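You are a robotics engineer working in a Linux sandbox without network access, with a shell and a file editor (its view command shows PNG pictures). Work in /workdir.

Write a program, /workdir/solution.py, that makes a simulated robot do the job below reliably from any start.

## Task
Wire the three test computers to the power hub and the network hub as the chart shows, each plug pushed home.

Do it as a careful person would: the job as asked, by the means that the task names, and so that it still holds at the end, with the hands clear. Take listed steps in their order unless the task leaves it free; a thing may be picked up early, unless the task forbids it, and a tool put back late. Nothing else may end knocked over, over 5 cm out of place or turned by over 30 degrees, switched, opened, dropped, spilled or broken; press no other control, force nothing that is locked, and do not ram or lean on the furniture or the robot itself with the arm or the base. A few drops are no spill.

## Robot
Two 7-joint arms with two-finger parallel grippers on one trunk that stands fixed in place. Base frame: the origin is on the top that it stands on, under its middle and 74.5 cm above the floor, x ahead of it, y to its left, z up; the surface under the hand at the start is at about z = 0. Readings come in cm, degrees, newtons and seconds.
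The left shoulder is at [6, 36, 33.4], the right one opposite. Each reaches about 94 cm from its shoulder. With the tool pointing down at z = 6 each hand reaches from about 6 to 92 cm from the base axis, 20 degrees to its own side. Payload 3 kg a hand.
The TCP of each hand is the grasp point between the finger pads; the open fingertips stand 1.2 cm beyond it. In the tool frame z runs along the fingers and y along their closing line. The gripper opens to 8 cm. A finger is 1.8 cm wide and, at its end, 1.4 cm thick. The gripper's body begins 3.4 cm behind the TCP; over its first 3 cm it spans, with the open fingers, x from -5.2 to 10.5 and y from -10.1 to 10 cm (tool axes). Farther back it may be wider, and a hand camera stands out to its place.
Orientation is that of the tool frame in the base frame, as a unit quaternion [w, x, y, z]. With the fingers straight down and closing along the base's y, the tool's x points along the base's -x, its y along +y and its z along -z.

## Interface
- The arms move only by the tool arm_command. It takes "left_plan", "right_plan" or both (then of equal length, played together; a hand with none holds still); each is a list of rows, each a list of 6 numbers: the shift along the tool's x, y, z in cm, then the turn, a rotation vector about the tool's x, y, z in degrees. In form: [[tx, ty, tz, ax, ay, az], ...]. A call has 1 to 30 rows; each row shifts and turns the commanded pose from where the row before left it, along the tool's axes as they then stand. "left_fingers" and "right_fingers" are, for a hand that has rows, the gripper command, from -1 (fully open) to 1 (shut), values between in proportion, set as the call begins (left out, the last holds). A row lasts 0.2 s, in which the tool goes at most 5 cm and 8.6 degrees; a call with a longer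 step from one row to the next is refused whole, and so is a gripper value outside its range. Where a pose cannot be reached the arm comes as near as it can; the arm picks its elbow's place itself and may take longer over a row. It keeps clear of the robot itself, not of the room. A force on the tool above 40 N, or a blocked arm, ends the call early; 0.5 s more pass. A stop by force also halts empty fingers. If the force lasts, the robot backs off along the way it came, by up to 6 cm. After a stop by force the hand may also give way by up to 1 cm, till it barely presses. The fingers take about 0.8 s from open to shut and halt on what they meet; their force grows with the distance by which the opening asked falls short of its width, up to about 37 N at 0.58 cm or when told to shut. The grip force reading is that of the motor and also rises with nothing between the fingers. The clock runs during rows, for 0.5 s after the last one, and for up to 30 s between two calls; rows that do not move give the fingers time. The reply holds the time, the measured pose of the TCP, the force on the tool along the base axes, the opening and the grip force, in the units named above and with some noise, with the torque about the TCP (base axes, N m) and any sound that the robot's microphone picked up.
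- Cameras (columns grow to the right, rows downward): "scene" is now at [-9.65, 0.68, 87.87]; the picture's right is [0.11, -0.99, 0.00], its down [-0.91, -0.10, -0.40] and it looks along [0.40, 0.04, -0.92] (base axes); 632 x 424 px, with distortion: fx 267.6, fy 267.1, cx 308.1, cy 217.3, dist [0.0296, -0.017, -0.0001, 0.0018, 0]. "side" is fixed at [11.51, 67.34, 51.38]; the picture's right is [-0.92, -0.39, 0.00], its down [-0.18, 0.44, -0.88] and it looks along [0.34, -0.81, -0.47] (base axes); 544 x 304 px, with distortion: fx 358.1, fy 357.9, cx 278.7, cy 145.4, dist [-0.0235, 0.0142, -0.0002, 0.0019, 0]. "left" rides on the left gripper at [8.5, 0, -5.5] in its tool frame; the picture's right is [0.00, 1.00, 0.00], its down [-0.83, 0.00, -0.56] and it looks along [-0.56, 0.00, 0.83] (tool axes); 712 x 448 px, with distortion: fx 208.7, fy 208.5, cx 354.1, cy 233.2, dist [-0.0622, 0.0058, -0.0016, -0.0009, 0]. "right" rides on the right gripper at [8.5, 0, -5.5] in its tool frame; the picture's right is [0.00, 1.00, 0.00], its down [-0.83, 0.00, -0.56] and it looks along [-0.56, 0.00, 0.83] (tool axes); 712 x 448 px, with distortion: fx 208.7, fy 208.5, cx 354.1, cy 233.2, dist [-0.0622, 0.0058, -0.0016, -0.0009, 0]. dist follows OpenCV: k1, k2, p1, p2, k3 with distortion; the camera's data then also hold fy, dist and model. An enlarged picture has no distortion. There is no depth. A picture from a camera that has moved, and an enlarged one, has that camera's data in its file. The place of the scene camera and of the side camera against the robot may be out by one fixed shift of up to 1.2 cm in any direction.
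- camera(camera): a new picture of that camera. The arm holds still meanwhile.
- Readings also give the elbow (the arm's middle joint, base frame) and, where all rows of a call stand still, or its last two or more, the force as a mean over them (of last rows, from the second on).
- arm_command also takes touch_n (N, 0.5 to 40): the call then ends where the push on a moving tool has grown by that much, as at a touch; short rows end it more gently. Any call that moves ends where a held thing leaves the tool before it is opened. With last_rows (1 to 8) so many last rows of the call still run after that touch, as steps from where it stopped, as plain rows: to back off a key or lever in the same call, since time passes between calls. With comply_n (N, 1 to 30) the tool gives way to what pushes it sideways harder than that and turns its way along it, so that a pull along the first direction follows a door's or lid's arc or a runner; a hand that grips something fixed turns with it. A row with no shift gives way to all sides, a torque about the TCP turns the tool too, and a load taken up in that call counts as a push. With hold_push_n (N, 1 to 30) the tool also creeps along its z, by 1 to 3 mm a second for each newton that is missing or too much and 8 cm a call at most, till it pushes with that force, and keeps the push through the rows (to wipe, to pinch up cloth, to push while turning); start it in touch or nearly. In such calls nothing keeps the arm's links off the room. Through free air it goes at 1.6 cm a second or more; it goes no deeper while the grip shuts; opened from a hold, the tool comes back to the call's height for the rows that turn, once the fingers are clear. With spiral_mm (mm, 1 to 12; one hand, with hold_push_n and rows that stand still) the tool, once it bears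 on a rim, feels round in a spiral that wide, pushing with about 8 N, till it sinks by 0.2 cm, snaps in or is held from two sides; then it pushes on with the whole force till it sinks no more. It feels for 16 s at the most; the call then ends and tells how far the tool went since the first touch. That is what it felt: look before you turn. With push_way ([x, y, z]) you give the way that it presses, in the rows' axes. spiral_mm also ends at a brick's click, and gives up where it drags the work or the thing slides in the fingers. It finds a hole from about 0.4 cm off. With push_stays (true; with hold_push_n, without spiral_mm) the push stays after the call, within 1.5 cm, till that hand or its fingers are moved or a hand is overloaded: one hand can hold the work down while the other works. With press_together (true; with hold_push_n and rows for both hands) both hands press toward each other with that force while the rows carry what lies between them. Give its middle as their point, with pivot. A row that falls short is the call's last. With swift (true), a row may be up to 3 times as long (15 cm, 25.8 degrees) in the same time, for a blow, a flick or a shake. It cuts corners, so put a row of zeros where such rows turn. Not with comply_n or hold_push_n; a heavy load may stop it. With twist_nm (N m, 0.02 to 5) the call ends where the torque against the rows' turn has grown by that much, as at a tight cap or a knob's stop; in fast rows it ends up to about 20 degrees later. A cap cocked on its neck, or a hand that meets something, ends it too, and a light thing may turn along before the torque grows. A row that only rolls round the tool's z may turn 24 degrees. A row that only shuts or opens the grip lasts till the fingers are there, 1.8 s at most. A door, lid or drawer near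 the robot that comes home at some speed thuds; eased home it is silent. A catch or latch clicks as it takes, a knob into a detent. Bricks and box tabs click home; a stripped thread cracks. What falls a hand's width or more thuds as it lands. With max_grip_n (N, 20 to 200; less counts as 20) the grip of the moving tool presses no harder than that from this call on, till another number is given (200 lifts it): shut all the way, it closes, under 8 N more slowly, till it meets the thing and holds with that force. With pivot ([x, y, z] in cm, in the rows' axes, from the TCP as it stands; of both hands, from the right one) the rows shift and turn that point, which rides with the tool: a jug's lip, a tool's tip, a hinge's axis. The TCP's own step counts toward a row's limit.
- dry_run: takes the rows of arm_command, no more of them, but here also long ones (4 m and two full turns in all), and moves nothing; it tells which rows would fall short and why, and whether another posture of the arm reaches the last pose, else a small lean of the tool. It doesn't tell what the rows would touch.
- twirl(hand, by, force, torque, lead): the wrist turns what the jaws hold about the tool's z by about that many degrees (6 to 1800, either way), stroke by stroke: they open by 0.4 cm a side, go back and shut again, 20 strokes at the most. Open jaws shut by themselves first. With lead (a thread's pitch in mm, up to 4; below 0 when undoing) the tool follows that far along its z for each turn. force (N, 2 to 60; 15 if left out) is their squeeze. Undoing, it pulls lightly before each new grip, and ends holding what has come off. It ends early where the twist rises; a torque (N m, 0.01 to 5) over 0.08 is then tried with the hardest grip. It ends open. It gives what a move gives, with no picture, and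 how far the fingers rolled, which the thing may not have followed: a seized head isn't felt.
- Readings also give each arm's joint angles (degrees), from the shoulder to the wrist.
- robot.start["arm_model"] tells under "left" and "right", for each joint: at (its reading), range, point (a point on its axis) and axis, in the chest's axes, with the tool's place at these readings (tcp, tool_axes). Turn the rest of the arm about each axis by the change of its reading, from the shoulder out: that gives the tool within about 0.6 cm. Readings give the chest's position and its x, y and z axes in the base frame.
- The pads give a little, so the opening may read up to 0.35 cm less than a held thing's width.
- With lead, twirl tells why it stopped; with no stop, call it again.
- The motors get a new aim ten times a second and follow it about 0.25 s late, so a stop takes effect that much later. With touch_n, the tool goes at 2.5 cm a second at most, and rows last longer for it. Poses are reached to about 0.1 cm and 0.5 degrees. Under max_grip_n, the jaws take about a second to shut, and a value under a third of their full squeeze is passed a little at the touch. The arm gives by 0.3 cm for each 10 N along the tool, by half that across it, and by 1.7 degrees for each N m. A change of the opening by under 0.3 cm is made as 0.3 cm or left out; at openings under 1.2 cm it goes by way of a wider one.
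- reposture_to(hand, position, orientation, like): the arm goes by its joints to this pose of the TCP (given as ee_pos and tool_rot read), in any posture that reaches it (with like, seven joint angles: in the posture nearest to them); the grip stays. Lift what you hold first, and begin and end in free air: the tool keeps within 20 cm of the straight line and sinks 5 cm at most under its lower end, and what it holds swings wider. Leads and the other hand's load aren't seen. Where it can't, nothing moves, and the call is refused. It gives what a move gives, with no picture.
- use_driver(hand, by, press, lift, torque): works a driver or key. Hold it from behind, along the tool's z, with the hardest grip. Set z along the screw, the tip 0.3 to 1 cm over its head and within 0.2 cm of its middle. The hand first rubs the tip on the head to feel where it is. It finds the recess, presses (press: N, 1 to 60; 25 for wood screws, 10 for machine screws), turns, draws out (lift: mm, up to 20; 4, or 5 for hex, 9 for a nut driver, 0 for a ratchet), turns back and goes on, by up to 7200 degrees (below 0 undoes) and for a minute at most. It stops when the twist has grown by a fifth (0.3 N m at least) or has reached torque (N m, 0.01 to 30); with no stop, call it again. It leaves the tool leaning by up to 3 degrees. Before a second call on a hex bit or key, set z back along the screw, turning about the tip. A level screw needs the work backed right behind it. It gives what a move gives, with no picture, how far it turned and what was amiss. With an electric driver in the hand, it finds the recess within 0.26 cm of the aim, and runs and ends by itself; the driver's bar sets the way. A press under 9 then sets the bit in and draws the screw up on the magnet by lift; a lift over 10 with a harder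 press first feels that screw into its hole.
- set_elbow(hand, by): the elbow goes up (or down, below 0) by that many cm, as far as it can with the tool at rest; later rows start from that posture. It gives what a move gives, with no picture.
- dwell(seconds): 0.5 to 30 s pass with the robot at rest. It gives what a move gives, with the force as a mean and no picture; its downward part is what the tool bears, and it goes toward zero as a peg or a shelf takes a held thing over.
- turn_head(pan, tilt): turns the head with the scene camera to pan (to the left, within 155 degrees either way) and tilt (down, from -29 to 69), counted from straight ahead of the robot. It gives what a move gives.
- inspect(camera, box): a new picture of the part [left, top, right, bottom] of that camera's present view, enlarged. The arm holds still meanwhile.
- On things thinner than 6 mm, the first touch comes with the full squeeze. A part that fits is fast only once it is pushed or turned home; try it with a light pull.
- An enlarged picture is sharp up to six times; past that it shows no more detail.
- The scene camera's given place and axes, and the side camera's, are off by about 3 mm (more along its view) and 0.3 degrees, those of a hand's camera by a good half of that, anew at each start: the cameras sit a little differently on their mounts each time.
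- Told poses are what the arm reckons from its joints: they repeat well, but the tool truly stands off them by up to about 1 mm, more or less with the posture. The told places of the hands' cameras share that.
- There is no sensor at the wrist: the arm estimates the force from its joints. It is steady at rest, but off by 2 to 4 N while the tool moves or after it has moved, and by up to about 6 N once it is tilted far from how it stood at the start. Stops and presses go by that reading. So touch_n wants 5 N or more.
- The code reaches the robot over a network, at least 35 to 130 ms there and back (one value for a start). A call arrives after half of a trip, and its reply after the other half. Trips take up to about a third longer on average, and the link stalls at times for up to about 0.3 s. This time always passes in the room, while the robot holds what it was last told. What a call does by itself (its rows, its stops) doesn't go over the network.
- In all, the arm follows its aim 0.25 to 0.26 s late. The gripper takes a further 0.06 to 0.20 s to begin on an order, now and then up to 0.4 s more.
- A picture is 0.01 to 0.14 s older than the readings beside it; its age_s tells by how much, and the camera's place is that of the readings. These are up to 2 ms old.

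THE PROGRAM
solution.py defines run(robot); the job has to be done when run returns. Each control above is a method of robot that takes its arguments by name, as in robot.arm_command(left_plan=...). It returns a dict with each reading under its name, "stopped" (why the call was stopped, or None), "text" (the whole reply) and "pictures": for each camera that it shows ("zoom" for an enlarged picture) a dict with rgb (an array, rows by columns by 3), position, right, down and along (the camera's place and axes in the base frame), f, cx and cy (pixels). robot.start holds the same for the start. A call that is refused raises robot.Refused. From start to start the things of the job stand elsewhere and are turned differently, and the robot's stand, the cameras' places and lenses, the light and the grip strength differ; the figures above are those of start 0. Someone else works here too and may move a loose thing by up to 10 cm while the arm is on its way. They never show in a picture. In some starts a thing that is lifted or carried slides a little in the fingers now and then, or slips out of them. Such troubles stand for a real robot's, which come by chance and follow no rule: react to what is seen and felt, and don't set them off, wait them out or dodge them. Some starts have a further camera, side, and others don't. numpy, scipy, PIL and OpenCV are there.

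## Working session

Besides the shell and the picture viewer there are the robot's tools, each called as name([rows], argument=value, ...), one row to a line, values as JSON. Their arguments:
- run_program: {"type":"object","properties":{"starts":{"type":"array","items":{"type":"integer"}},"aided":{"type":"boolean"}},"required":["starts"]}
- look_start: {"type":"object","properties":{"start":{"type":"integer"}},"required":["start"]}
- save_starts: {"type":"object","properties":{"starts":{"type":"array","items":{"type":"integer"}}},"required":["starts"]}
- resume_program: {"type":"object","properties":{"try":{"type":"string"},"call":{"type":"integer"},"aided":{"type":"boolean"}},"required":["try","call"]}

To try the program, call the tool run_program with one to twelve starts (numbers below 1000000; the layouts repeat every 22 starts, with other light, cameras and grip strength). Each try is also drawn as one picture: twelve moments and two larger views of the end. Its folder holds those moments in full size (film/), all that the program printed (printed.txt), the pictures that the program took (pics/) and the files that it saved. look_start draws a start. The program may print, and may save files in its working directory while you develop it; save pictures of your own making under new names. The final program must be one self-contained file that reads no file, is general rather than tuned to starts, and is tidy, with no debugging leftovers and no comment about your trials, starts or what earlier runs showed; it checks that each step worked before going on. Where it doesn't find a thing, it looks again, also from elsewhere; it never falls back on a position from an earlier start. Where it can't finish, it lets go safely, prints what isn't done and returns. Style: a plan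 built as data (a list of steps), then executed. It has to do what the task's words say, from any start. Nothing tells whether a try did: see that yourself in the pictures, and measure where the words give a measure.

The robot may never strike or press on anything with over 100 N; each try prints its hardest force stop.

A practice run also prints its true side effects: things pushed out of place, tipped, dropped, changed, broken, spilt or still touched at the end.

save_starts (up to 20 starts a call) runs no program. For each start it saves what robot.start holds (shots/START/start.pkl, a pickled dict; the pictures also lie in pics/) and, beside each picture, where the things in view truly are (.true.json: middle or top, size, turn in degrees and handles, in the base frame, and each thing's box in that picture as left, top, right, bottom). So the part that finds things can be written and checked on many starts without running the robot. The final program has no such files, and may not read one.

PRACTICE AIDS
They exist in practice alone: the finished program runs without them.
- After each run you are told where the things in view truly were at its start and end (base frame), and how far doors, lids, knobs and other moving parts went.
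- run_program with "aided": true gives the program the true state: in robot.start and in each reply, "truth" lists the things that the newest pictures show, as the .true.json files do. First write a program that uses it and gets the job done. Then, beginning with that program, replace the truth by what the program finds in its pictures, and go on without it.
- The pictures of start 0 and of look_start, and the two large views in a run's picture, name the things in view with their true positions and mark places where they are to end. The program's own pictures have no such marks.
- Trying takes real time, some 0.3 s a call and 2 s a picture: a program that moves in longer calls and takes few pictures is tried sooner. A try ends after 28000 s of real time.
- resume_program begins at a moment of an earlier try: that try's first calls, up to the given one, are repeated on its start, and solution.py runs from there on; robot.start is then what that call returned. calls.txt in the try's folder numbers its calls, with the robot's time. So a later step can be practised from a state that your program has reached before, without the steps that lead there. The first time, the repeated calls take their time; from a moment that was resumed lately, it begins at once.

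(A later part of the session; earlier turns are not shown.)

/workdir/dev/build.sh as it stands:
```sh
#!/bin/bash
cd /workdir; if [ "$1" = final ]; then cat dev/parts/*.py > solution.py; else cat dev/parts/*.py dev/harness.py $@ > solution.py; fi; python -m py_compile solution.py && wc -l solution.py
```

```bash
cd /workdir && cat dev/parts/30_rig.py dev/parts/35_chart.py dev/parts/40_leads.py
```

```text
# ------------------------------------------------------------------ the rig

COLOURS = ("red", "yellow", "blue")
SOCKET_Z, BOX_TOP, BOX_DEPTH, RIG_HALF = 4.1, 6.2, 8.5, 24.5
COMPUTER_Y = {"red": 8.0, "yellow": 0.0, "blue": -8.0}
Socket = namedtuple("Socket", "name kind y")
SOCKETS = {socket.name: socket for socket in (
    [Socket(f"POWER {k + 1}", "flat", 21.6 - 3.4 * k) for k in range(3)]
    + [Socket(f"{colour} {label}", kind, COMPUTER_Y[colour] + y)
       for colour in COLOURS for label, kind, y in (("5 V", "round", 1.8), ("NET", "patch", -1.8))]
    + [Socket(f"NETWORK {k + 1}", "patch", -14.8 - 3.4 * k) for k in range(3)])}
MOUTHS = {"flat": (0.645, 0.27), "round": (0.32, 0.32), "patch": (0.63, 0.45)}


def on_rig(rig, points):
    """Base-frame places of points given from the middle of the row of sockets; rig is x, y, z, yaw."""
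    return rig[:3] + np.asarray(points, float) @ turn(rig[3]).T


def in_rig(rig, points):
    return (np.asarray(points, float) - rig[:3]) @ turn(rig[3])


def socket_place(rig, socket):
    return on_rig(rig, [0.0, socket.y, 0.0])


def rim(socket):
    """Points on the inner edge of a socket's pale rim, with their tangents and outward directions."""
    half_y, half_z = MOUTHS[socket.kind]
    if socket.kind == "round":
        angle = np.radians(np.arange(0, 360, 15))
        outward = np.stack([0 * angle, np.cos(angle), np.sin(angle)], 1)
        points = half_y * outward
    else:
        sides = [(segment([0, -0.85 * half_y, s * half_z], [0, 0.85 * half_y, s * half_z], 7)[0], [0, 0, s])
                 for s in (-1, 1)]
        sides += [(segment([0, s * half_y, -0.7 * half_z], [0, s * half_y, 0.7 * half_z], 5)[0], [0, s, 0])
                  for s in (-1, 1)]
        points = np.concatenate([side for side, _ in sides])
        outward = np.concatenate([np.tile(way, (len(side), 1)) for side, way in sides]).astype(float)
    return points + [0, socket.y, 0], np.cross([1.0, 0.0, 0.0], outward), outward


def rim_edges(view, rig, sockets):
    points, tangents, outward = (np.concatenate(part) for part in zip(*map(rim, sockets)))
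    axes = turn(rig[3])
    normals = picture_normals(view, on_rig(rig, points), tangents @ axes.T, outward @ axes.T)
    return Edges(view, np.sqrt(view.grey(0.7)), points, normals)


def search_rims(view, rig, sockets):
    """The rig shifted and turned on the bench to where its rims match the picture best."""
    edges = rim_edges(view, rig, sockets)
    gap = 0.04 * view.pixels_per_cm(rig[:3]) * edges.normals
    steps = np.arange(-2.0, 2.01, 0.06)
    shifts = np.array([[x, y, 0.0] for x in steps for y in steps])
    found = []
    for yaw in rig[3] + np.arange(-3.0, 3.1, 0.75):
        uv = view.project(on_rig(np.append(rig[:3], yaw), edges.points)[None] + shifts[:, None])
        rise = (sample(edges.image, uv + gap) - sample(edges.image, uv - 2 * gap)) * view.holds(uv, 2)
        match = np.clip(rise, -1.0, 1.0).sum(1)
        found.append((match.max(), np.append(rig[:3] + shifts[np.argmax(match)], yaw)))
    return max(found, key=lambda item: item[0])[1]


def fit_rims(views, rig, sockets, spread):
    """The rig's pose refined on the rims of the given sockets, and how well they fit."""
    edges = [rim_edges(view, rig, sockets) for view in views]
    return fit_edges(lambda _: edges, on_rig, rig, spread, (0.15, 0.08, 0.05), 0.06)



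def flatten(view, origin, down, right, shape, step):
    """The picture laid onto a plane: pixel (row, column) is at origin + step * (row * down + column * right)."""
    rows, columns = np.mgrid[:shape[0], :shape[1]]
    uv = view.project(origin + step * (rows[..., None] * np.asarray(down) + columns[..., None] * np.asarray(right)))
    return sample(view.rgb, uv), view.holds(uv)


def paint(rgb):
    """How clearly each pixel has each of the three strong colours, from 0 to 1."""
    red, green, blue = np.moveaxis(np.log(rgb + 8.0), -1, 0)
    return {"red": smoothstep(red - np.maximum(green, blue), 0.3, 0.65),
            "yellow": smoothstep(np.minimum(red, green) - blue, 0.35, 0.7) * smoothstep(green - red, -0.65, -0.45),
            "blue": smoothstep(blue - red, 0.65, 0.95) * smoothstep(blue - green, 0.2, 0.4)}


def spot_rig(view):
    """The rig's rough pose from the tops of the three computers, or None."""
    step, best = 0.25, (0.5, None)
    top = np.pad(np.ones((28, 28), np.float32), 6)
    top = cv2.GaussianBlur(top / top.sum(), (0, 0), 1.6)
    for yaw in np.arange(-30, 31, 2.5):
        axes = turn(yaw)
        corner = np.array([45.0, 0.0, BOX_TOP]) + axes @ [37.5, 62.5, 0.0]
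        rgb, seen = flatten(view, corner, -axes[:, 0], -axes[:, 1], (300, 500), step)
        match = sum(np.roll(cv2.filter2D((share * seen).astype(np.float32), -1, top),
                            round(COMPUTER_Y[colour] / step), 1) for colour, share in paint(rgb).items()) / 3
        row, column = np.unravel_index(np.argmax(match), match.shape)
        if match[row, column] > best[0]:
            face = corner - axes @ [row * step + 3.5, column * step, 0.0]
            best = (match[row, column], np.array([face[0], face[1], SOCKET_Z, yaw]))
    return best[1]


# ------------------------------------------------------------------ the chart

CHART_FOOT, CHART_LEAN = 9.8, 31.0
Wire = namedtuple("Wire", "colour sockets")


def colour_name(rgb):
    """The name of a colour on the chart; rgb is given as a share of the paper's."""
    shares = paint(np.asarray(rgb) * 200)
    strongest = max(shares, key=shares.get)
    return strongest if shares[strongest] > 0.3 else "black" if np.mean(rgb) < 0.33 else "grey"


def read_chart(view, rig):
    """The wires of the chart that leans behind the rig, or None if the picture doesn't give a whole wiring.

    Each wire drops from its two terminals to a level of its own, so equal drops belong together.
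    """
    per_cm, axes = 12, turn(rig[3])
    down = -axes @ turn(0, 90 - CHART_LEAN)[:, 0]
    corner = on_rig(rig, [CHART_FOOT, 20.0, -rig[2]]) - 21 * down
    rgb, _ = flatten(view, corner, down, -axes[:, 1], (17 * per_cm, 40 * per_cm), 1 / per_cm)
    rgb = cv2.GaussianBlur(rgb, (0, 0), 0.8)
    paper = cv2.dilate(cv2.blur(rgb, (5, 5)), np.ones((6 * per_cm, 2 * per_cm)), anchor=(per_cm, 0))
    shade = rgb / np.maximum(paper, 1.0)
    ink = shade.min(-1) < 0.68
    boxes = np.flatnonzero(ink[:7 * per_cm].mean(1) > 0.7)
    if not len(boxes):
        return None
    top = boxes[-1] + per_cm // 2
    stubs, count = ndimage.label(ink[top - 1:top + 2].all(0))
    columns = [int(round(np.flatnonzero(stubs == k + 1).mean())) for k in range(count)
               if 0.2 * per_cm < (stubs == k + 1).sum() < 0.9 * per_cm]
    columns = [column for column in columns if per_cm <= column < 39 * per_cm]
    if len(columns) != len(SOCKETS):
        return None

    labels = {"black": [f"POWER {k}" for k in (1, 2, 3)], "grey": [f"NETWORK {k}" for k in (1, 2, 3)],
              **{colour: [f"{colour} 5 V", f"{colour} NET"] for colour in COLOURS}}
    upright = ndimage.binary_opening(ink, np.ones((int(0.8 * per_cm), 2)))
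    ends = []
    for column in columns:
        beside = shade[top - int(1.5 * per_cm):top - int(0.8 * per_cm), [column - 11, column - 10, column + 10, column + 11]]
        free = labels[colour_name(np.median(beside, (0, 1)))]
        drop = np.flatnonzero(upright[:, column - 5:column + 6].any(1))
        if not free or not len(drop):
            return None
        ends.append((drop[-1], column, SOCKETS[free.pop(0)], colour_name(shade[top, column])))

    wires = []
    ends.sort(key=lambda end: end[0])
    for first, second in zip(ends[::2], ends[1::2]):
        (drop, left, a, colour), (other_drop, right, b, other_colour) = sorted((first, second), key=lambda end: end[1])
        level = (drop + other_drop) // 2
        joined = abs(drop - other_drop) < 0.6 * per_cm and ink[level - 5:level + 1, left:right].any(0).mean() > 0.7
        kinds = {a.kind, b.kind} == ({"flat", "round"} if colour == "black" else {"patch"})
        if not (joined and kinds and colour == other_colour):
            return None
        wires.append(Wire(colour, (a, b)))
    return wires if sorted(wire.colour for wire in wires) == sorted(("black",) * 3 + COLOURS) else None


# ------------------------------------------------------------------ the leads on the bench

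Shape = namedtuple("Shape", "width height tip")
SHAPES = {"flat": Shape(1.55, 0.9, 0.9), "round": Shape(1.08, 1.08, 0.92), "patch": Shape(1.4, 1.2, 1.3)}
BODY, RELIEF, CABLE, CABLE_LENGTH = 2.6, 1.0, 0.39, 32.0
TAIL = BODY / 2 + RELIEF


def grown(image, pixels):
    size = 2 * int(round(pixels)) + 1
    return cv2.dilate(image, cv2.getStructuringElement(cv2.MORPH_ELLIPSE, (size, size)))


def lead_maps(shade, fringe):
    """How much of each pixel is a lead of each colour, from its colour as a share of the bare bench's.

    A shadow keeps the bench's tint, while black plastic lacks its blue.
    """
    red, green, blue = np.moveaxis(shade, -1, 0)
    warmth = (red - blue) / np.clip(shade.mean(-1), 0.6, 1.0)
    warm = smoothstep(warmth, 0.55, 1.2) * smoothstep(blue, 1.2, 1.0)
    golden = smoothstep((green - blue) / np.maximum(red - blue, 0.1), 0.3, 0.5)
    dark = smoothstep(3 * (red - blue) + 1 - blue, 0.45, 0.85) * smoothstep(blue, 0.95, 0.8)
    return {"red": warm * (1 - golden), "yellow": warm * golden, "blue": smoothstep(-warmth, 0.2, 0.5),
            "black": dark * (1 - grown(warm, fringe))}


class Bench:
    """The bench from above, from pictures taken at one place.

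    maps tells where each colour of lead lies; likely is half filled in where a lead may be hidden.
    """

    HEIGHT = 0.5

    def __init__(self, views, rig, middle, half, step=0.1):
        self.eye, self.rig, self.step = views[0].eye, rig, step
        self.axes = turn(rig[3])
        self.corner = at_height(middle, self.HEIGHT) + self.axes @ [half[0], half[1], 0.0]
        shape = tuple(int(2 * side / step) for side in half)
        self.rgb, self.seen = np.zeros((*shape, 3), np.float32), np.zeros(shape, bool)
        local = in_rig(rig, self.places(*np.mgrid[:shape[0], :shape[1]]))
        open_bench = (local[..., 0] < -1.0) | (np.abs(local[..., 1]) > RIG_HALF + 4)
        for view in views:
            rgb, seen = flatten(view, self.corner, -self.axes[:, 0], -self.axes[:, 1], shape, step)
            seen &= open_bench
            fresh = seen & ~self.seen
            self.rgb[fresh] = (rgb / self.bare_colour(rgb, seen))[fresh]
            self.seen |= seen
        self.rgb[~self.seen] = 1.0
        self.maps = lead_maps(cv2.GaussianBlur(self.rgb, (0, 0), 0.06 / step), 0.2 / step)
        self.likely = {colour: np.maximum(share, 0.5 * np.maximum(grown(self.others(colour), 0.2 / step), ~self.seen))
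                       for colour, share in self.maps.items()}

    def others(self, colour):
        return np.clip(sum(share for name, share in self.maps.items() if name != colour), 0, 1)

    def bare_colour(self, rgb, seen):
        """The colour that the bare bench would have at each pixel."""
        tint = np.log(rgb[..., 2] + 4) - np.log(rgb[..., 0] + 4)
        bare = seen & (np.abs(tint - np.median(tint[seen])) < 0.12)
        colour = np.median(rgb[bare], 0)
        for width, darkest in ((5.0, 0.5), (2.0, 0.8)):
            weight = (bare & (rgb[..., 1] > darkest * colour[..., 1])).astype(np.float32)
            sums = np.dstack([rgb * weight[..., None] + 1e-3 * colour, weight + 1e-3]).astype(np.float32)
            for _ in range(2):
                sums = cv2.blur(sums, (int(2.4 * width / self.step),) * 2)
            colour = sums[..., :3] / sums[..., 3:]
        return colour

    def places(self, rows, columns):
        return self.corner - self.step * (rows[..., None] * self.axes[:, 0] + columns[..., None] * self.axes[:, 1])

    def pixels(self, xy):
        return ((self.corner[:2] - xy) @ self.axes[:2, :2] / self.step)[..., ::-1]

    def at(self, image, xy):
        return sample(image, self.pixels(xy))

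    def apparent(self, point):
        """Where on the map a point above the bench shows."""
        return (self.eye + (point - self.eye) * (self.eye[2] - self.HEIGHT) / (self.eye[2] - point[2]))[:2]


class Plug:
    """A plug as it lies: the middle of its body, its heading, and its cable from the relief on."""

    def __init__(self, colour, xy, yaw, score=1.0, width=0.0, socket=None):
        self.colour, self.xy, self.yaw, self.score, self.width, self.socket = colour, xy, yaw, score, width, socket
        self.kind = socket.kind if socket else "patch" if colour != "black" else "flat" if width > 1.33 else "round"
        self.cable = np.zeros((0, 2))
        self.partner = None

    @property
    def tail(self):
        return self.xy - TAIL * heading(self.yaw)[:2]


def patch_of(xs, ys):
    return np.array([(x, y) for x in xs for y in ys], float)


def spun(points, yaws):
    """Points given along and across a heading, turned to each of several headings."""
    cos, sin = np.cos(np.radians(yaws))[..., None], np.sin(np.radians(yaws))[..., None]
    return np.stack([cos * points[:, 0] - sin * points[:, 1], sin * points[:, 0] + cos * points[:, 1]], -1)


def plug_match(bench, colour, xy, yaws):
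    """How well a plug fits at each place and heading: a body and a cable, with bare bench round them."""
    own, likely = bench.maps[colour], bench.likely[colour]
    round_it = np.maximum(own, np.float32(0.4) * ~bench.seen)
    body = patch_of(np.linspace(-1.15, 1.15, 7), np.linspace(-0.4, 0.4, 3))
    zones = [(likely, body, 1.0), (own, body, 0.3),
             (likely, patch_of(np.linspace(-3.3, -1.5, 6), [0.0]), 0.45),
             (own, patch_of([-1.75, -2.1, -2.5], [-0.75, -0.55, 0.55, 0.75]), -0.45),
             (own, patch_of(np.linspace(-1.0, 1.0, 4), [-1.25, -0.95, 0.95, 1.25]), -0.35),
             (round_it, patch_of([2.7, 3.1, 3.5], np.linspace(-0.6, 0.6, 5)), -0.6),
             (own, patch_of([1.6, 2.0], [-0.5, 0.5]), -0.1)]
    return sum(weight * bench.at(image, xy[:, None, None] + spun(zone, yaws)).mean(-1)
               for image, zone, weight in zones) - 0.75


def plug_width(bench, colour, xy, yaw):
    """The width of a plug's body, less what its sides add in a slanting view."""
    grid = patch_of(np.linspace(-0.9, 0.9, 7), np.arange(-1.3, 1.31, 0.05))
    filled = np.percentile(bench.at(bench.likely[colour], xy + spun(grid, np.array(yaw))).reshape(7, -1), 30, axis=0)
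    runs, _ = ndimage.label(filled > 0.55)
    slant = abs((xy - bench.eye[:2]) @ heading(yaw + 90)[:2]) / bench.eye[2]
    return 0.05 * (runs == max(runs[len(runs) // 2], 1)).sum() - 0.75 * slant


def find_plugs(bench, colour, most):
    """Likely plugs of a colour, best first."""
    thick = cv2.blur(bench.maps[colour], (int(0.8 / bench.step),) * 2)
    stride = int(round(0.2 / bench.step))
    rows, columns = np.nonzero(thick[::stride, ::stride] > 0.68)
    if not len(rows):
        return []
    keep = np.argsort(-thick[rows * stride, columns * stride], kind="stable")[:6000]
    xy, yaws = bench.places(rows[keep] * stride, columns[keep] * stride)[:, :2], np.arange(-180.0, 180.0, 7.5)
    match = plug_match(bench, colour, xy, yaws)
    plugs = []
    while len(plugs) < most and match.max() > 0.3:
        spot, way = np.unravel_index(np.argmax(match), match.shape)
        near, turns = xy[spot] + patch_of(*[np.linspace(-0.3, 0.3, 9)] * 2), yaws[way] + np.linspace(-9, 9, 9)
        fine = plug_match(bench, colour, near, turns)
        weight = np.exp((fine - fine.max()) / 0.015)
        place, yaw = weight.sum(1) @ near / weight.sum(), float(wrap(weight.sum(0) @ turns / weight.sum()))
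        plugs.append(Plug(colour, place, yaw, float(fine.max()), plug_width(bench, colour, place, yaw)))
        along, across = ((xy - place) @ turn(yaw)[:2, :2]).T
        match[(np.abs(along) < 2.2) & (np.abs(across) < 0.8)] = -1
    return plugs


def follow_cable(bench, ridge, plug, length, goals=()):
    """Follows the cable from a plug, keeping many smooth courses alive.

    Returns the likeliest course, and for each of the goals that one arrives at, (cost, course).
    """
    stride, bends = 0.5, np.arange(-24.0, 24.1, 3.0)
    starts = patch_of(np.linspace(-0.2, 0.2, 5), np.arange(-12.0, 12.1, 3.0))
    courses = (plug.tail + starts[:, :1] * heading(plug.yaw + 90)[:2])[:, None]
    way, bend, cost = plug.yaw + 180 + starts[:, 1], np.zeros(len(starts)), 0.002 * starts[:, 1] ** 2
    arrivals = {}
    for step in range(1, int(length / stride) + 1):
        ways = way[:, None] + bends
        ends = courses[:, -1:] + spun(np.array([[stride, 0.0]]), ways)[..., 0, :]
        costs = (cost[:, None] + 1 - bench.at(ridge, ends)
                 + 0.1 * (bends / 15) ** 2 + 0.06 * ((bends - bend[:, None]) / 6) ** 2).ravel()
        ways, ends = ways.ravel(), ends.reshape(-1, 2)
        order = np.argsort(costs)
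        cells = (np.column_stack([ends / 0.12, wrap(ways) / 5]).round() @ [1e7, 1e3, 1.0])[order]
        order = order[np.sort(np.unique(cells, return_index=True)[1])]
        blocks = (ends[order] // 1.5) @ [1e3, 1.0]
        grouped = np.argsort(blocks, kind="stable")
        rank = np.arange(len(order)) - np.searchsorted(blocks[grouped], blocks[grouped])
        order = order[np.sort(grouped[rank < 50])][:600]
        courses = np.concatenate([courses[order // len(bends)], ends[order, None]], 1)
        way, bend, cost = ways[order], bends[order % len(bends)], costs[order]
        for goal in goals if step * stride > CABLE_LENGTH - 7 else ():
            total = (cost / step * CABLE_LENGTH / stride + ((step * stride - CABLE_LENGTH) / 1.5) ** 2
                     + ((courses[:, -1] - goal.tail) ** 2).sum(1) / 0.5 ** 2 + (wrap(way - goal.yaw) / 20) ** 2)
            if total.min() < arrivals.get(goal, (np.inf,))[0]:
                arrivals[goal] = (float(total.min()), courses[np.argmin(total)])
    return courses[0], arrivals


def ridge_of(bench, colour):
    return np.clip(1.15 * cv2.GaussianBlur(bench.likely[colour], (0, 0), 0.12 / bench.step), 0, 1)


def seated_plug(bench, socket, colour):
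    """The plug in a socket, as it shows on a map."""
    tail = bench.apparent(on_rig(bench.rig, [-BODY - RELIEF, socket.y, 0.0]))
    return Plug(colour, tail + TAIL * heading(bench.rig[3])[:2], bench.rig[3], socket=socket)


def pair_worth(a, b, cost):
    """How strongly two plugs belong to one lead: by their looks, the cable between them and its folded shape."""
    worth = sum(20 * (min(plug.score, 0.9) - 0.45) - 12 * max(0.8 - plug.width, 0) * (not plug.socket)
                for plug in (a, b)) - 0.5 * min(cost, 22)
    if a.colour == "black":
        worth -= 5 * (a.kind == b.kind)
        if not (a.socket or b.socket):
            worth -= 0.4 * np.clip(np.linalg.norm(a.xy - b.xy) - 5.5, 0, 5)
    return worth


def find_leads(bench, colour, count, anchors, taken):
    """Up to count leads of a colour that have a loose end, each as a pair of plugs.

    anchors are the sockets that hold one end of such a lead, taken are all sockets that hold a plug.
    """
    seated = [seated_plug(bench, socket, colour) for socket in taken]
    plugs = [plug for plug in find_plugs(bench, colour, 2 * count + 4)
             if plug.score > 0.45 and all(np.linalg.norm(plug.xy - other.xy) > 1.5 for other in seated)]
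    plugs += [plug for plug in seated if plug.socket in anchors]
    ridge, links = ridge_of(bench, colour), {}
    for plug in plugs:
        plug.cable, arrivals = follow_cable(bench, ridge, plug, CABLE_LENGTH + 3, [p for p in plugs if p is not plug])
        for other, (cost, course) in arrivals.items():
            if cost < links.get((plug, other), (np.inf,))[0]:
                links[plug, other], links[other, plug] = (cost, course), (cost, course[::-1])
    pairs = {(a, b): pair_worth(a, b, links.get((a, b), (np.inf,))[0])
             for a, b in itertools.combinations(plugs, 2) if not a.socket}
    pairs = {pair: worth for pair, worth in pairs.items() if worth > 0}
    choices = [leads for size in range(count + 1) for leads in itertools.combinations(pairs, size)
               if len({plug for pair in leads for plug in pair}) == 2 * size
               and sum(not b.socket for _, b in leads) <= count - len(anchors)]
    leads = max(choices, key=lambda leads: sum(pairs[pair] for pair in leads))
    for a, b in leads:
        a.partner, b.partner = b, a
        if links.get((a, b), (np.inf,))[0] < 22:
            a.cable, b.cable = links[a, b][1], links[b, a][1]
    return list(leads)


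def refine_plug(bench, plug):
    """A plug found again on a closer map, or None if it no longer lies there."""
    near, turns = plug.xy + patch_of(*[np.linspace(-0.9, 0.9, 19)] * 2), plug.yaw + np.linspace(-20, 20, 17)
    match = plug_match(bench, plug.colour, near, turns)
    if match.max() < 0.35:
        return None
    weight = np.exp((match - match.max()) / 0.02)
    xy, yaw = weight.sum(1) @ near / weight.sum(), float(wrap(weight.sum(0) @ turns / weight.sum()))
    close = Plug(plug.colour, xy, yaw, float(match.max()), plug_width(bench, plug.colour, xy, yaw))
    close.cable, close.partner = follow_cable(bench, ridge_of(bench, plug.colour), close, 14.0)[0], plug.partner
    return close


def still_there(bench, plug, grasp):
    """Whether a fresh map has the lead where the fingers are about to take it."""
    at = int(round(2 * (grasp.behind - TAIL)))
    line = plug.cable[max(at - 3, 0):at + 4] if grasp.behind else plug.xy + np.outer(np.linspace(-3, 1, 9), heading(plug.yaw)[:2])
    return bench.at(grown(bench.maps[plug.colour], 0.3 / bench.step), line).mean() > 0.6
```

```bash
cd /workdir && cat dev/parts/50_grasp.py dev/harness.py dev/t.py dev/v1.py dev/u.py; dev/build.sh
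```

```text
# ------------------------------------------------------------------ where the hand fits

Pose = namedtuple("Pose", "place yaw pitch")
Grasp = namedtuple("Grasp", "pose opening behind backward direct cost")
FINGER, TRAVEL_Z = 1.45, 7.4


def block(xs, ys, zs):
    return np.array(list(itertools.product(xs, ys, zs)), float)


HAND_UNDERSIDE = np.concatenate([block([-2.15, 0.0, 2.15], np.linspace(-10.3, 10.3, 21), [-3.4]),
                                 block([-2.15, 2.15], np.linspace(-10.3, 10.3, 11), [-5.5]),
                                 block([-5.4, -4.1, -2.9], [-1.9, 0.0, 1.9], [-4.4, -6.0]),
                                 block([7.5, 9.6], [-1.7, 0.0, 1.7], [-5.1]), block([11.0], [-1.7, 1.7], [-7.0])])
FINGER_OUTLINE = np.concatenate([block([-0.9, 0.9], [0.0, FINGER], [1.2, -0.5]), block([-1.05, 1.05], [2.7], [-2.1])])


class Room:
    """What the hand has to keep clear of, and what the arm reaches without folding up or stretching out."""

    def __init__(self, rig, shoulder, seated):
        self.rig, self.shoulder, self.seats = rig, shoulder, [socket.y for socket in seated]

    def top(self, points):
        """The height to keep above: over the rig, its rail, the plugs in it, and what stands beside the work."""
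        x, y, _ = np.moveaxis(in_rig(self.rig, points), -1, 0)
        top = np.where(np.abs(y) > 45, np.inf, np.where(np.abs(y) > 36, 3.6, 0.0))
        top = np.maximum(top, 2.4 * ((x > -1.0) & (np.abs(y) < RIG_HALF + 3)))
        for seat in self.seats:
            top = np.maximum(top, 5.0 * ((x > -BODY - RELIEF - 0.4) & (np.abs(y - seat) < 1.1)))
        return np.maximum(top, (BOX_TOP + 0.25) * ((x > -0.35) & (np.abs(y) < RIG_HALF + 0.4)))

    def clears(self, pose, opening):
        axes, finger = tool_axes(pose.yaw, pose.pitch), FINGER_OUTLINE + [0, opening / 2, 0]
        points = pose.place + np.concatenate([HAND_UNDERSIDE, finger, finger * [1, -1, 1]]) @ axes.T
        return bool((points[:, 2] > self.top(points)).all() and points[:len(HAND_UNDERSIDE), 2].min() > 1.2
                    and abs(in_rig(self.rig, pose.place - 21 * axes[:, 2])[1]) < 39)

    def reaches(self, pose):
        along = tool_axes(pose.yaw, pose.pitch)[:, 2]
        flange = pose.place - 20.7 * along - self.shoulder
        level = at_height(flange, 0.0)
        wrist = flange - 8.8 * unit(level - (level @ along) * along)
        return 22.5 < np.linalg.norm(wrist) < 69 and -198 < yaw_of(flange) - pose.yaw < 108

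    def admits(self, pose, opening):
        """Whether the hand can come straight down to a pose."""
        above = pose._replace(place=at_height(pose.place, TRAVEL_Z))
        return self.reaches(pose) and self.reaches(above) and self.clears(pose, opening)


def clutter_round(bench, plug):
    """The map of everything but a plug and its half of the lead."""
    def blanked(image, line, width):
        spared = np.ones(image.shape, np.uint8)
        cv2.polylines(spared, [np.round(bench.pixels(line)).astype(np.int32)], False, 0, round(width / bench.step))
        return image * spared

    forward = heading(plug.yaw)[:2]
    width = max(plug.width, SHAPES[plug.kind].width) + 0.45
    width += 0.9 * abs((plug.xy - bench.eye[:2]) @ heading(plug.yaw + 90)[:2]) / bench.eye[2]
    own = blanked(bench.maps[plug.colour], plug.xy + np.outer([-1.1, 1.7], forward), width)
    own = blanked(own, np.concatenate([[plug.xy], plug.cable[:32]]), 0.9)
    others = blanked(bench.others(plug.colour), plug.xy + np.outer([1.5, 2.1], forward), width)
    return smoothstep(np.maximum(own, others), 0.35, 0.7).astype(np.float32)


def covered_area(bench, clutter, xy, yaw, xs, ys):
    """How many square cm of clutter lie in a pair of strips, one on each side of a heading."""
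    across = np.linspace(*ys, max(int((ys[1] - ys[0]) / 0.15), 2))
    grid = patch_of(np.linspace(*xs, int((xs[1] - xs[0]) / 0.2)), np.concatenate([across, -across]))
    share = bench.at(clutter, np.asarray(xy)[..., None, :] + spun(grid, np.array(yaw))).mean(-1)
    return 2 * (xs[1] - xs[0]) * (ys[1] - ys[0]) * share


def finger_pose(xy, yaw, pitch):
    """The pose with the fingertips just off the bench and their pads either side of a point."""
    lean = np.radians(pitch)
    return Pose(at_height(xy, 0.12 + 1.2 * np.cos(lean) + 0.87 * abs(np.sin(lean)))
                - (0.15 + 0.95 * np.tan(lean)) * heading(yaw), yaw, pitch)


def choose_grasp(bench, room, plug, failures=()):
    """The best way to take a plug: by its body, ready to push in, or else anywhere that lets it be moved."""
    clutter = clutter_round(bench, plug)
    spots = [(0.0, plug.xy, plug.yaw, max(plug.width, SHAPES[plug.kind].width), 20.0)]
    spots += [(TAIL + 0.5 * k, plug.cable[k], yaw_of(plug.cable[k - 2] - plug.cable[k + 2]), CABLE, 45.0)
              for k in range(2, min(26, len(plug.cable) - 2), 2)]
    options = []
    for behind, xy, yaw, width, most in spots:
        unsure = 8 * (1 - bench.at(bench.maps[plug.colour], xy + patch_of(*[[-0.1, 0, 0.1]] * 2)).max()) * (behind > 0)
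        unsure += 2 * sum(np.linalg.norm(xy - failure) < 1.2 for failure in failures)
        for skew in np.linspace(-most, most, 7):
            opening = width / np.cos(np.radians(skew)) + 1.8 * abs(np.tan(np.radians(skew))) + 0.85
            strips = ((12.0, (0.0, opening / 2)), (4.5, (opening / 2, opening / 2 + FINGER + 0.15)),
                      (0.4, (opening / 2 + FINGER, opening / 2 + 2.7)))
            trouble = unsure + (skew / most) ** 2 + sum(
                weight * covered_area(bench, clutter, xy, yaw + skew, (-1.2, 1.0), ys) for weight, ys in strips)
            for half_turns, pitch in itertools.product((-2, -1, 0, 1, 2), (4, 12, 20, -4, -12, -21, -30)):
                backward = half_turns % 2 == 1
                direct = behind == 0 and not backward and pitch > -5
                cost = trouble + 0.015 * abs(pitch - 4) + backward + (0 if direct else 3 + 0.2 * behind)
                options.append((cost, xy, yaw + skew + 180 * half_turns, pitch, opening, behind, backward, direct))
    for cost, xy, yaw, pitch, *rest in sorted(options, key=lambda option: option[0]):
        if -150 < yaw < 250 and room.admits(finger_pose(xy, yaw, pitch), rest[0]):
            return Grasp(finger_pose(xy, yaw, pitch), *rest, float(cost))
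    return None


def choose_rest(bench, room, plug, grasp, side):
    """The pose at which to let go so that a plug lies free, facing the rig, on that side of its other end."""
    rig, clutter = bench.rig, clutter_round(bench, plug)
    here, other = (in_rig(rig, at_height(end.xy, 0.0))[:2] for end in (plug, plug.partner))
    spots = patch_of(np.arange(-19.0, -6.9, 1.0), np.arange(-31.0, 29.1, 1.0))
    xy = rig[:2] + spots @ turn(rig[3])[:2, :2].T
    gap = side * (spots[:, 1] - other[1])
    costs = (2.5 * covered_area(bench, clutter, xy, rig[3], (-2.0, 3.0), (0.0, 3.2))
             + 0.5 * covered_area(bench, clutter, xy, rig[3], (-2.0 - max(grasp.behind, 3), -2.0), (0.0, 2.2))
             + 0.1 * np.linalg.norm(spots - here, axis=1) + 0.15 * np.abs(spots[:, 0] + 10)
             + 0.5 * np.maximum(6 - gap, 0) + 0.1 * np.maximum(gap - 12, 0)
             + 2.0 * np.maximum(np.linalg.norm(spots - other, axis=1) - 21, 0))
    yaws = sorted((rig[3] + 180 * k for k in range(-2, 3) if k % 2 == grasp.backward),
                  key=lambda yaw: abs(yaw - grasp.pose.yaw))[:2]
    for spot in xy[np.argsort(costs)]:
        for yaw in yaws:
            pose = finger_pose(spot - grasp.behind * heading(rig[3])[:2], yaw, grasp.pose.pitch)
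            if room.admits(pose, 2.5) and room.admits(finger_pose(spot, rig[3], 4), 2.5):
                return pose
    return None


# ---- development harness
import pickle,functools,time as _time
_LOG=open('log.txt','w');_N=[0];_S={'t':0,'truth':None,'force':None}
def _f(x):
    if isinstance(x,Plug): return '<%s %s %s y%.0f s%.2f w%.2f%s>'%(x.colour,x.kind,np.round(x.xy,1),x.yaw,x.score,x.width,' @'+x.socket.name if x.socket else '')
    if isinstance(x,Grasp): return 'G(%s y%.0f p%.0f o%.1f b%.1f%s%s c%.1f)'%(np.round(x.pose.place,1),x.pose.yaw,x.pose.pitch,x.opening,x.behind,' back' if x.backward else '',' direct' if x.direct else '',x.cost)
    if isinstance(x,Pose): return 'P(%s y%.0f p%.0f)'%(np.round(x.place,1),x.yaw,x.pitch)
    if isinstance(x,Socket): return x.name
    if isinstance(x,Wire): return x.sockets[0].name+'-'+x.sockets[1].name
    if isinstance(x,Bench): return 'B%02d'%x.n
    if isinstance(x,(tuple,list)): return '('+' '.join(map(_f,x))+')'
    if isinstance(x,np.ndarray): return str(np.round(x,2))
    if isinstance(x,float): return '%.2f'%x
    return str(x)
def log(*a): print(*map(_f,a),file=_LOG,flush=True)
class Spy:
    def __init__(s,r): s.r=r;s.start=r.start;s.Refused=r.Refused;s.n=0
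    def __getattr__(s,n):
        def f(**k):
            o=getattr(s.r,n)(**k);s.n+=1;_S['n']=s.n
            if 'truth' in o: _S['truth']=o['truth']
            if 'right_wrist_force' in o: _S['force']=o['right_wrist_force'];_S['t']=o['t'];_S['elbow']=o['right_elbow'];_S['q']=o['right_joint angles']
            st=o.get('stopped')
            if st: log('      stop#%d'%s.n,st.split('): ')[-1][:60],np.array(o['right_ee_pos']))
            if o.get('heard'): log('      heard#%d'%s.n,o['heard'],np.array(o['right_ee_pos']))
            if 'right_elbow' in o and o['right_elbow'][1]<-42: log('      elbow',o['right_elbow'])
            return o
        return f
def _wrap(owner,name,args=lambda a:(),after=lambda a,r:(r,)):
    fn=getattr(owner,name) if owner else globals()[name]
    def g(*a,**k):
        r=fn(*a,**k);log('  #%d'%_S.get('n',0),name,*args(a),'->',*after(a,r));return r
    setattr(owner,name,g) if owner else globals().__setitem__(name,g)
_bi=Bench.__init__
def _init(s,views,rig,middle,half,step=0.1):
    _bi(s,views,rig,middle,half,step);_N[0]+=1;s.n=_N[0]
    pickle.dump(([{**v.__dict__,'rgb':cv2.imencode('.png',v.rgb.astype(np.uint8))[1]} for v in views],rig,middle,half,step,_S['truth']),open('b%02d.pkl'%s.n,'wb'))
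Bench.__init__=_init
_wrap(Job,'measure_sockets',after=lambda a,r:(r,a[0].rig,a[0].hand.shift))
_wrap(Job,'plan_wiring')
_wrap(Job,'loose_leads',lambda a:a[1:])
_wrap(Job,'look_closely')
_wrap(None,'choose_grasp')
_wrap(None,'still_there',lambda a:a[:1])
_wrap(Job,'pick_up',after=lambda a,r:(r,a[0].hand.opening,a[0].hand.tcp[2]-a[3].pose.place[2]))
_wrap(Job,'put_down',lambda a:a[1:],lambda a,r:())
_wrap(Job,'push_in',lambda a:a[1:2])
_wrap(Job,'connect',lambda a:a[1:2],lambda a,r:(r,'t=%.0f'%_S['t'],'\n'))
_run=run
def run(robot): _run(Spy(robot))
import sys,glob,pickle,json
sys.path.insert(0,'/workdir/dev')
from u import load,mont,survey
for _f in sorted(glob.glob('/workdir/dev/parts/*.py')): exec(compile(open(_f).read(),_f,'exec'))
np.set_printoptions(precision=3,suppress=True,linewidth=170)
def bgr(v,g=0.7): return np.ascontiguousarray(((np.clip(v.rgb if hasattr(v,'rgb') else v,0,255)[...,::-1]/255.)**g*255).astype(np.uint8))
def dots(im,uv,col=(0,255,0),r=1):
    for p in np.reshape(uv,(-1,2)): cv2.circle(im,(int(p[0]*16),int(p[1]*16)),r*12,col,-1,cv2.LINE_AA,4)
    return im
def views(i,run='*'):
    d=pickle.load(open(sorted(glob.glob(f'/workdir/runs/{run}_start{i}/views.pkl'))[-1],'rb'));o={}
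    for k,e in d.items():
        if k=='rig': o[k]=e;continue
        v=View.__new__(View);v.__dict__.update(e);v.rgb=v.rgb.astype(np.float32);o[k]=v
    return o
import sys,time;sys.path.insert(0,'dev')
from t import *
def show(b,plugs=(),paths=()):
    im=np.zeros((*b.seen.shape,3),np.float32)+40*b.seen[...,None]
    for c,col in (('black',(200,200,200)),('red',(0,0,215)),('yellow',(0,200,200)),('blue',(215,80,0))): im+=b.maps[c][...,None]*np.array(col)
    im=np.clip(im,0,255).astype(np.uint8)
    for p in paths: cv2.polylines(im,[(b.pixels(p)*16).astype(np.int32)],False,tuple(int(x) for x in np.random.randint(0,160,3)),1,cv2.LINE_AA,4)
    for p in plugs:
        a,c=b.pixels(p.xy),b.pixels(p.xy+2.4*heading(p.yaw)[:2])
        cv2.arrowedLine(im,tuple(a.astype(int)),tuple(c.astype(int)),(0,255,0),1,cv2.LINE_AA)
        cv2.putText(im,'%.2f/%.1f'%(p.score,p.width),tuple((c+[-25,-4]).astype(int)),0,0.35,(255,0,255),1)
    return im
if __name__=='__main__':
    ims=[]
    for i in (1,3,5,9,12):
        o=views(i);rig=o['rig'];t=time.time()
        b=Bench([o['over19'],o['over-19']],rig,on_rig(rig,[-16,0,0]),(19,40));t1=time.time()
        P=[p for c in ('black',)+COLOURS for p in find_plugs(b,c,10 if c=='black' else 4)];t2=time.time()
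        B=[p for p in P if p.colour=='black'];r=ridge_of(b,'black');paths=[]
        for p in B[:6]:
            _,arr=follow_cable(b,r,p,35,[q for q in B if q is not p])
            best=sorted(arr.items(),key=lambda e:e[1][0])[:2];paths.append(best[0][1][1])
            print(i,B.index(p),p.xy,[(B.index(g),round(c,1),len(pp)/2) for g,(c,pp) in best])
        print(round(t1-t,1),round(t2-t1,1),round(time.time()-t2,1))
        ims.append(show(b,P,paths))
    mont(ims,'tmp/a.png',2)
import json,cv2,numpy as np,sys
sys.path.insert(0,'/workdir/dev')
from base import *
def load(path):
    c=json.load(open(path+'.json'))
    for k in ['position','right','down','along','dist']:
        if k in c: c[k]=np.array(c[k])
    c['rgb']=cv2.imread(path+'.png')[...,::-1].copy();return c
def mont(paths,out,cols=2,scale=1,gamma=1):
    ims=[]
    for p in paths:
        im=cv2.imread(p) if isinstance(p,str) else p
        im=cv2.resize(im,None,fx=scale,fy=scale,interpolation=cv2.INTER_AREA if scale<1 else cv2.INTER_CUBIC)
        if gamma!=1: im=((im/255.)**gamma*255).astype(np.uint8)
        if isinstance(p,str): cv2.putText(im,p.split('/')[-1][:-4],(5,18),0,0.55,(0,255,255),1)
        ims.append(im)
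    H=max(i.shape[0] for i in ims);W=max(i.shape[1] for i in ims)
    rows=(len(ims)+cols-1)//cols
    o=np.zeros((rows*H,cols*W,3),np.uint8)
    for k,im in enumerate(ims):
        o[k//cols*H:k//cols*H+im.shape[0],k%cols*W:k%cols*W+im.shape[1]]=im
    cv2.imwrite(out,o)
import pickle,glob
def survey(i):
    f=sorted(glob.glob(f'/workdir/runs/*_start{i}/survey.pkl'))[-1]
    s=pickle.load(open(f,'rb'))
    for e in s['log']: e['pic']['rgb']=cv2.imdecode(e['pic']['rgb'],1)
    return s
1231 solution.py
```

run_program(starts=[0,2])

```text
start 0: the program ran to its end; ended at 892 s after 575 calls; force stops 1, the hardest at 40 N; side effects: none; picture: runs/012_start0/film.png
truly, at the start (base frame, cm): power lead middle [22.8, 20.4, 0.3]; flat power plug middle [32.9, 19.6, 0.5], turned -108.0 degrees; round power plug middle [31.5, 15.2, 0.6], turned -108.0 degrees; power lead middle [21.8, 5.9, 0.3]; flat power plug middle [32.1, 8.2, 0.5], turned -85.0 degrees; round power plug middle [31.1, 4.7, 0.6], turned -81.0 degrees; power lead middle [24.3, -2.3, 0.3]; flat power plug middle [33.9, -0.8, 0.5], turned -91.0 degrees; round power plug middle [34.3, -4.4, 0.6], turned -91.0 degrees; red patch lead middle [22.7, -23.2, 0.3]; red patch plug middle [32.1, -19.0, 0.6], turned -79.0 degrees; red patch plug middle [33.0, -23.5, 0.6], turned -79.0 degrees; yellow patch lead middle [24.0, -30.2, 0.3]; yellow patch plug middle [34.0, -27.5, 0.6], turned -88.0 degrees; yellow patch plug middle [34.1, -32.1, 0.6], turned -88.0 degrees; blue patch lead middle [23.2, -9.1, 0.3]
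truly, at the end (base frame, cm): power lead middle [29.9, 8.5, 2.3]; flat power plug middle [39.2, 14.6, 4.2], turned -90.0 degrees; round power plug middle [39.2, 2.8, 4.2], turned -90.0 degrees; power lead middle [31.2, -2.7, 2.5]; flat power plug middle [39.1, 7.8, 4.2], turned -90.0 degrees; round power plug middle [39.2, -13.2, 4.2], turned -91.0 degrees; power lead middle [30.4, 3.0, 1.9]; flat power plug middle [39.1, 11.1, 4.1], turned -87.0 degrees; round power plug middle [39.2, -5.2, 4.1], turned -90.0 degrees; red patch lead middle [29.4, -4.7, 2.2]; red patch plug middle [39.4, -0.8, 4.2], turned 90.0 degrees; red patch plug middle [32.9, -17.1, 1.0], turned 28.0 degrees; yellow patch lead middle [31.2, -24.0, 3.1]; yellow patch plug middle [39.4, -25.2, 4.2], turned -90.0 degrees; yellow patch plug middle [31.7, -12.2, 1.2], turned -6.0 degrees; blue patch lead middle [30.0, -22.9, 2.0]
All six leads are in as the chart shows.

start 2: the program ran to its end; ended at 27 s after 22 calls; force stops 0; side effects: none; picture: runs/012_start2/film.png
truly, at the start (base frame, cm): power lead middle [23.8, 25.7, 0.3]; flat power plug middle [33.7, 24.2, 0.5], turned -112.0 degrees; round power plug middle [32.0, 19.9, 0.6], turned -112.0 degrees; power lead middle [24.3, 8.5, 0.3]; flat power plug middle [33.5, 12.6, 0.5], turned -79.0 degrees; round power plug middle [34.4, 8.1, 0.6], turned -79.0 degrees; power lead middle [21.6, -4.6, 0.3]; flat power plug middle [30.0, 1.0, 0.5], turned -69.0 degrees; round power plug middle [31.6, -3.3, 0.6], turned -70.0 degrees; red patch lead middle [25.2, -18.8, 0.3]; red patch plug middle [35.6, -18.3, 0.6], turned -101.0 degrees; red patch plug middle [34.7, -22.8, 0.6], turned -101.0 degrees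; yellow patch lead middle [24.8, -32.7, 0.3]; yellow patch plug middle [35.1, -33.4, 0.6], turned -107.0 degrees; yellow patch plug middle [33.7, -37.8, 0.6], turned -107.0 degrees; blue patch lead middle [23.1, -12.4, 0.3]
truly, at the end (base frame, cm): power lead middle [23.8, 25.7, 0.3]; flat power plug middle [33.7, 24.2, 0.5], turned -112.0 degrees; round power plug middle [32.0, 19.9, 0.6], turned -112.0 degrees; power lead middle [24.3, 8.5, 0.3]; flat power plug middle [33.5, 12.6, 0.5], turned -79.0 degrees; round power plug middle [34.4, 8.1, 0.6], turned -79.0 degrees; power lead middle [21.6, -4.6, 0.3]; flat power plug middle [30.0, 1.0, 0.5], turned -69.0 degrees; round power plug middle [31.6, -3.3, 0.6], turned -70.0 degrees; red patch lead middle [25.2, -18.8, 0.3]; red patch plug middle [35.6, -18.3, 0.6], turned -101.0 degrees; red patch plug middle [34.7, -22.8, 0.6], turned -101.0 degrees; yellow patch lead middle [24.8, -32.7, 0.3]; yellow patch plug middle [35.1, -33.4, 0.6], turned -107.0 degrees; yellow patch plug middle [33.7, -37.8, 0.6], turned -107.0 degrees; blue patch lead middle [23.1, -12.4, 0.3]
Nothing is wired: could not read the chart.
```

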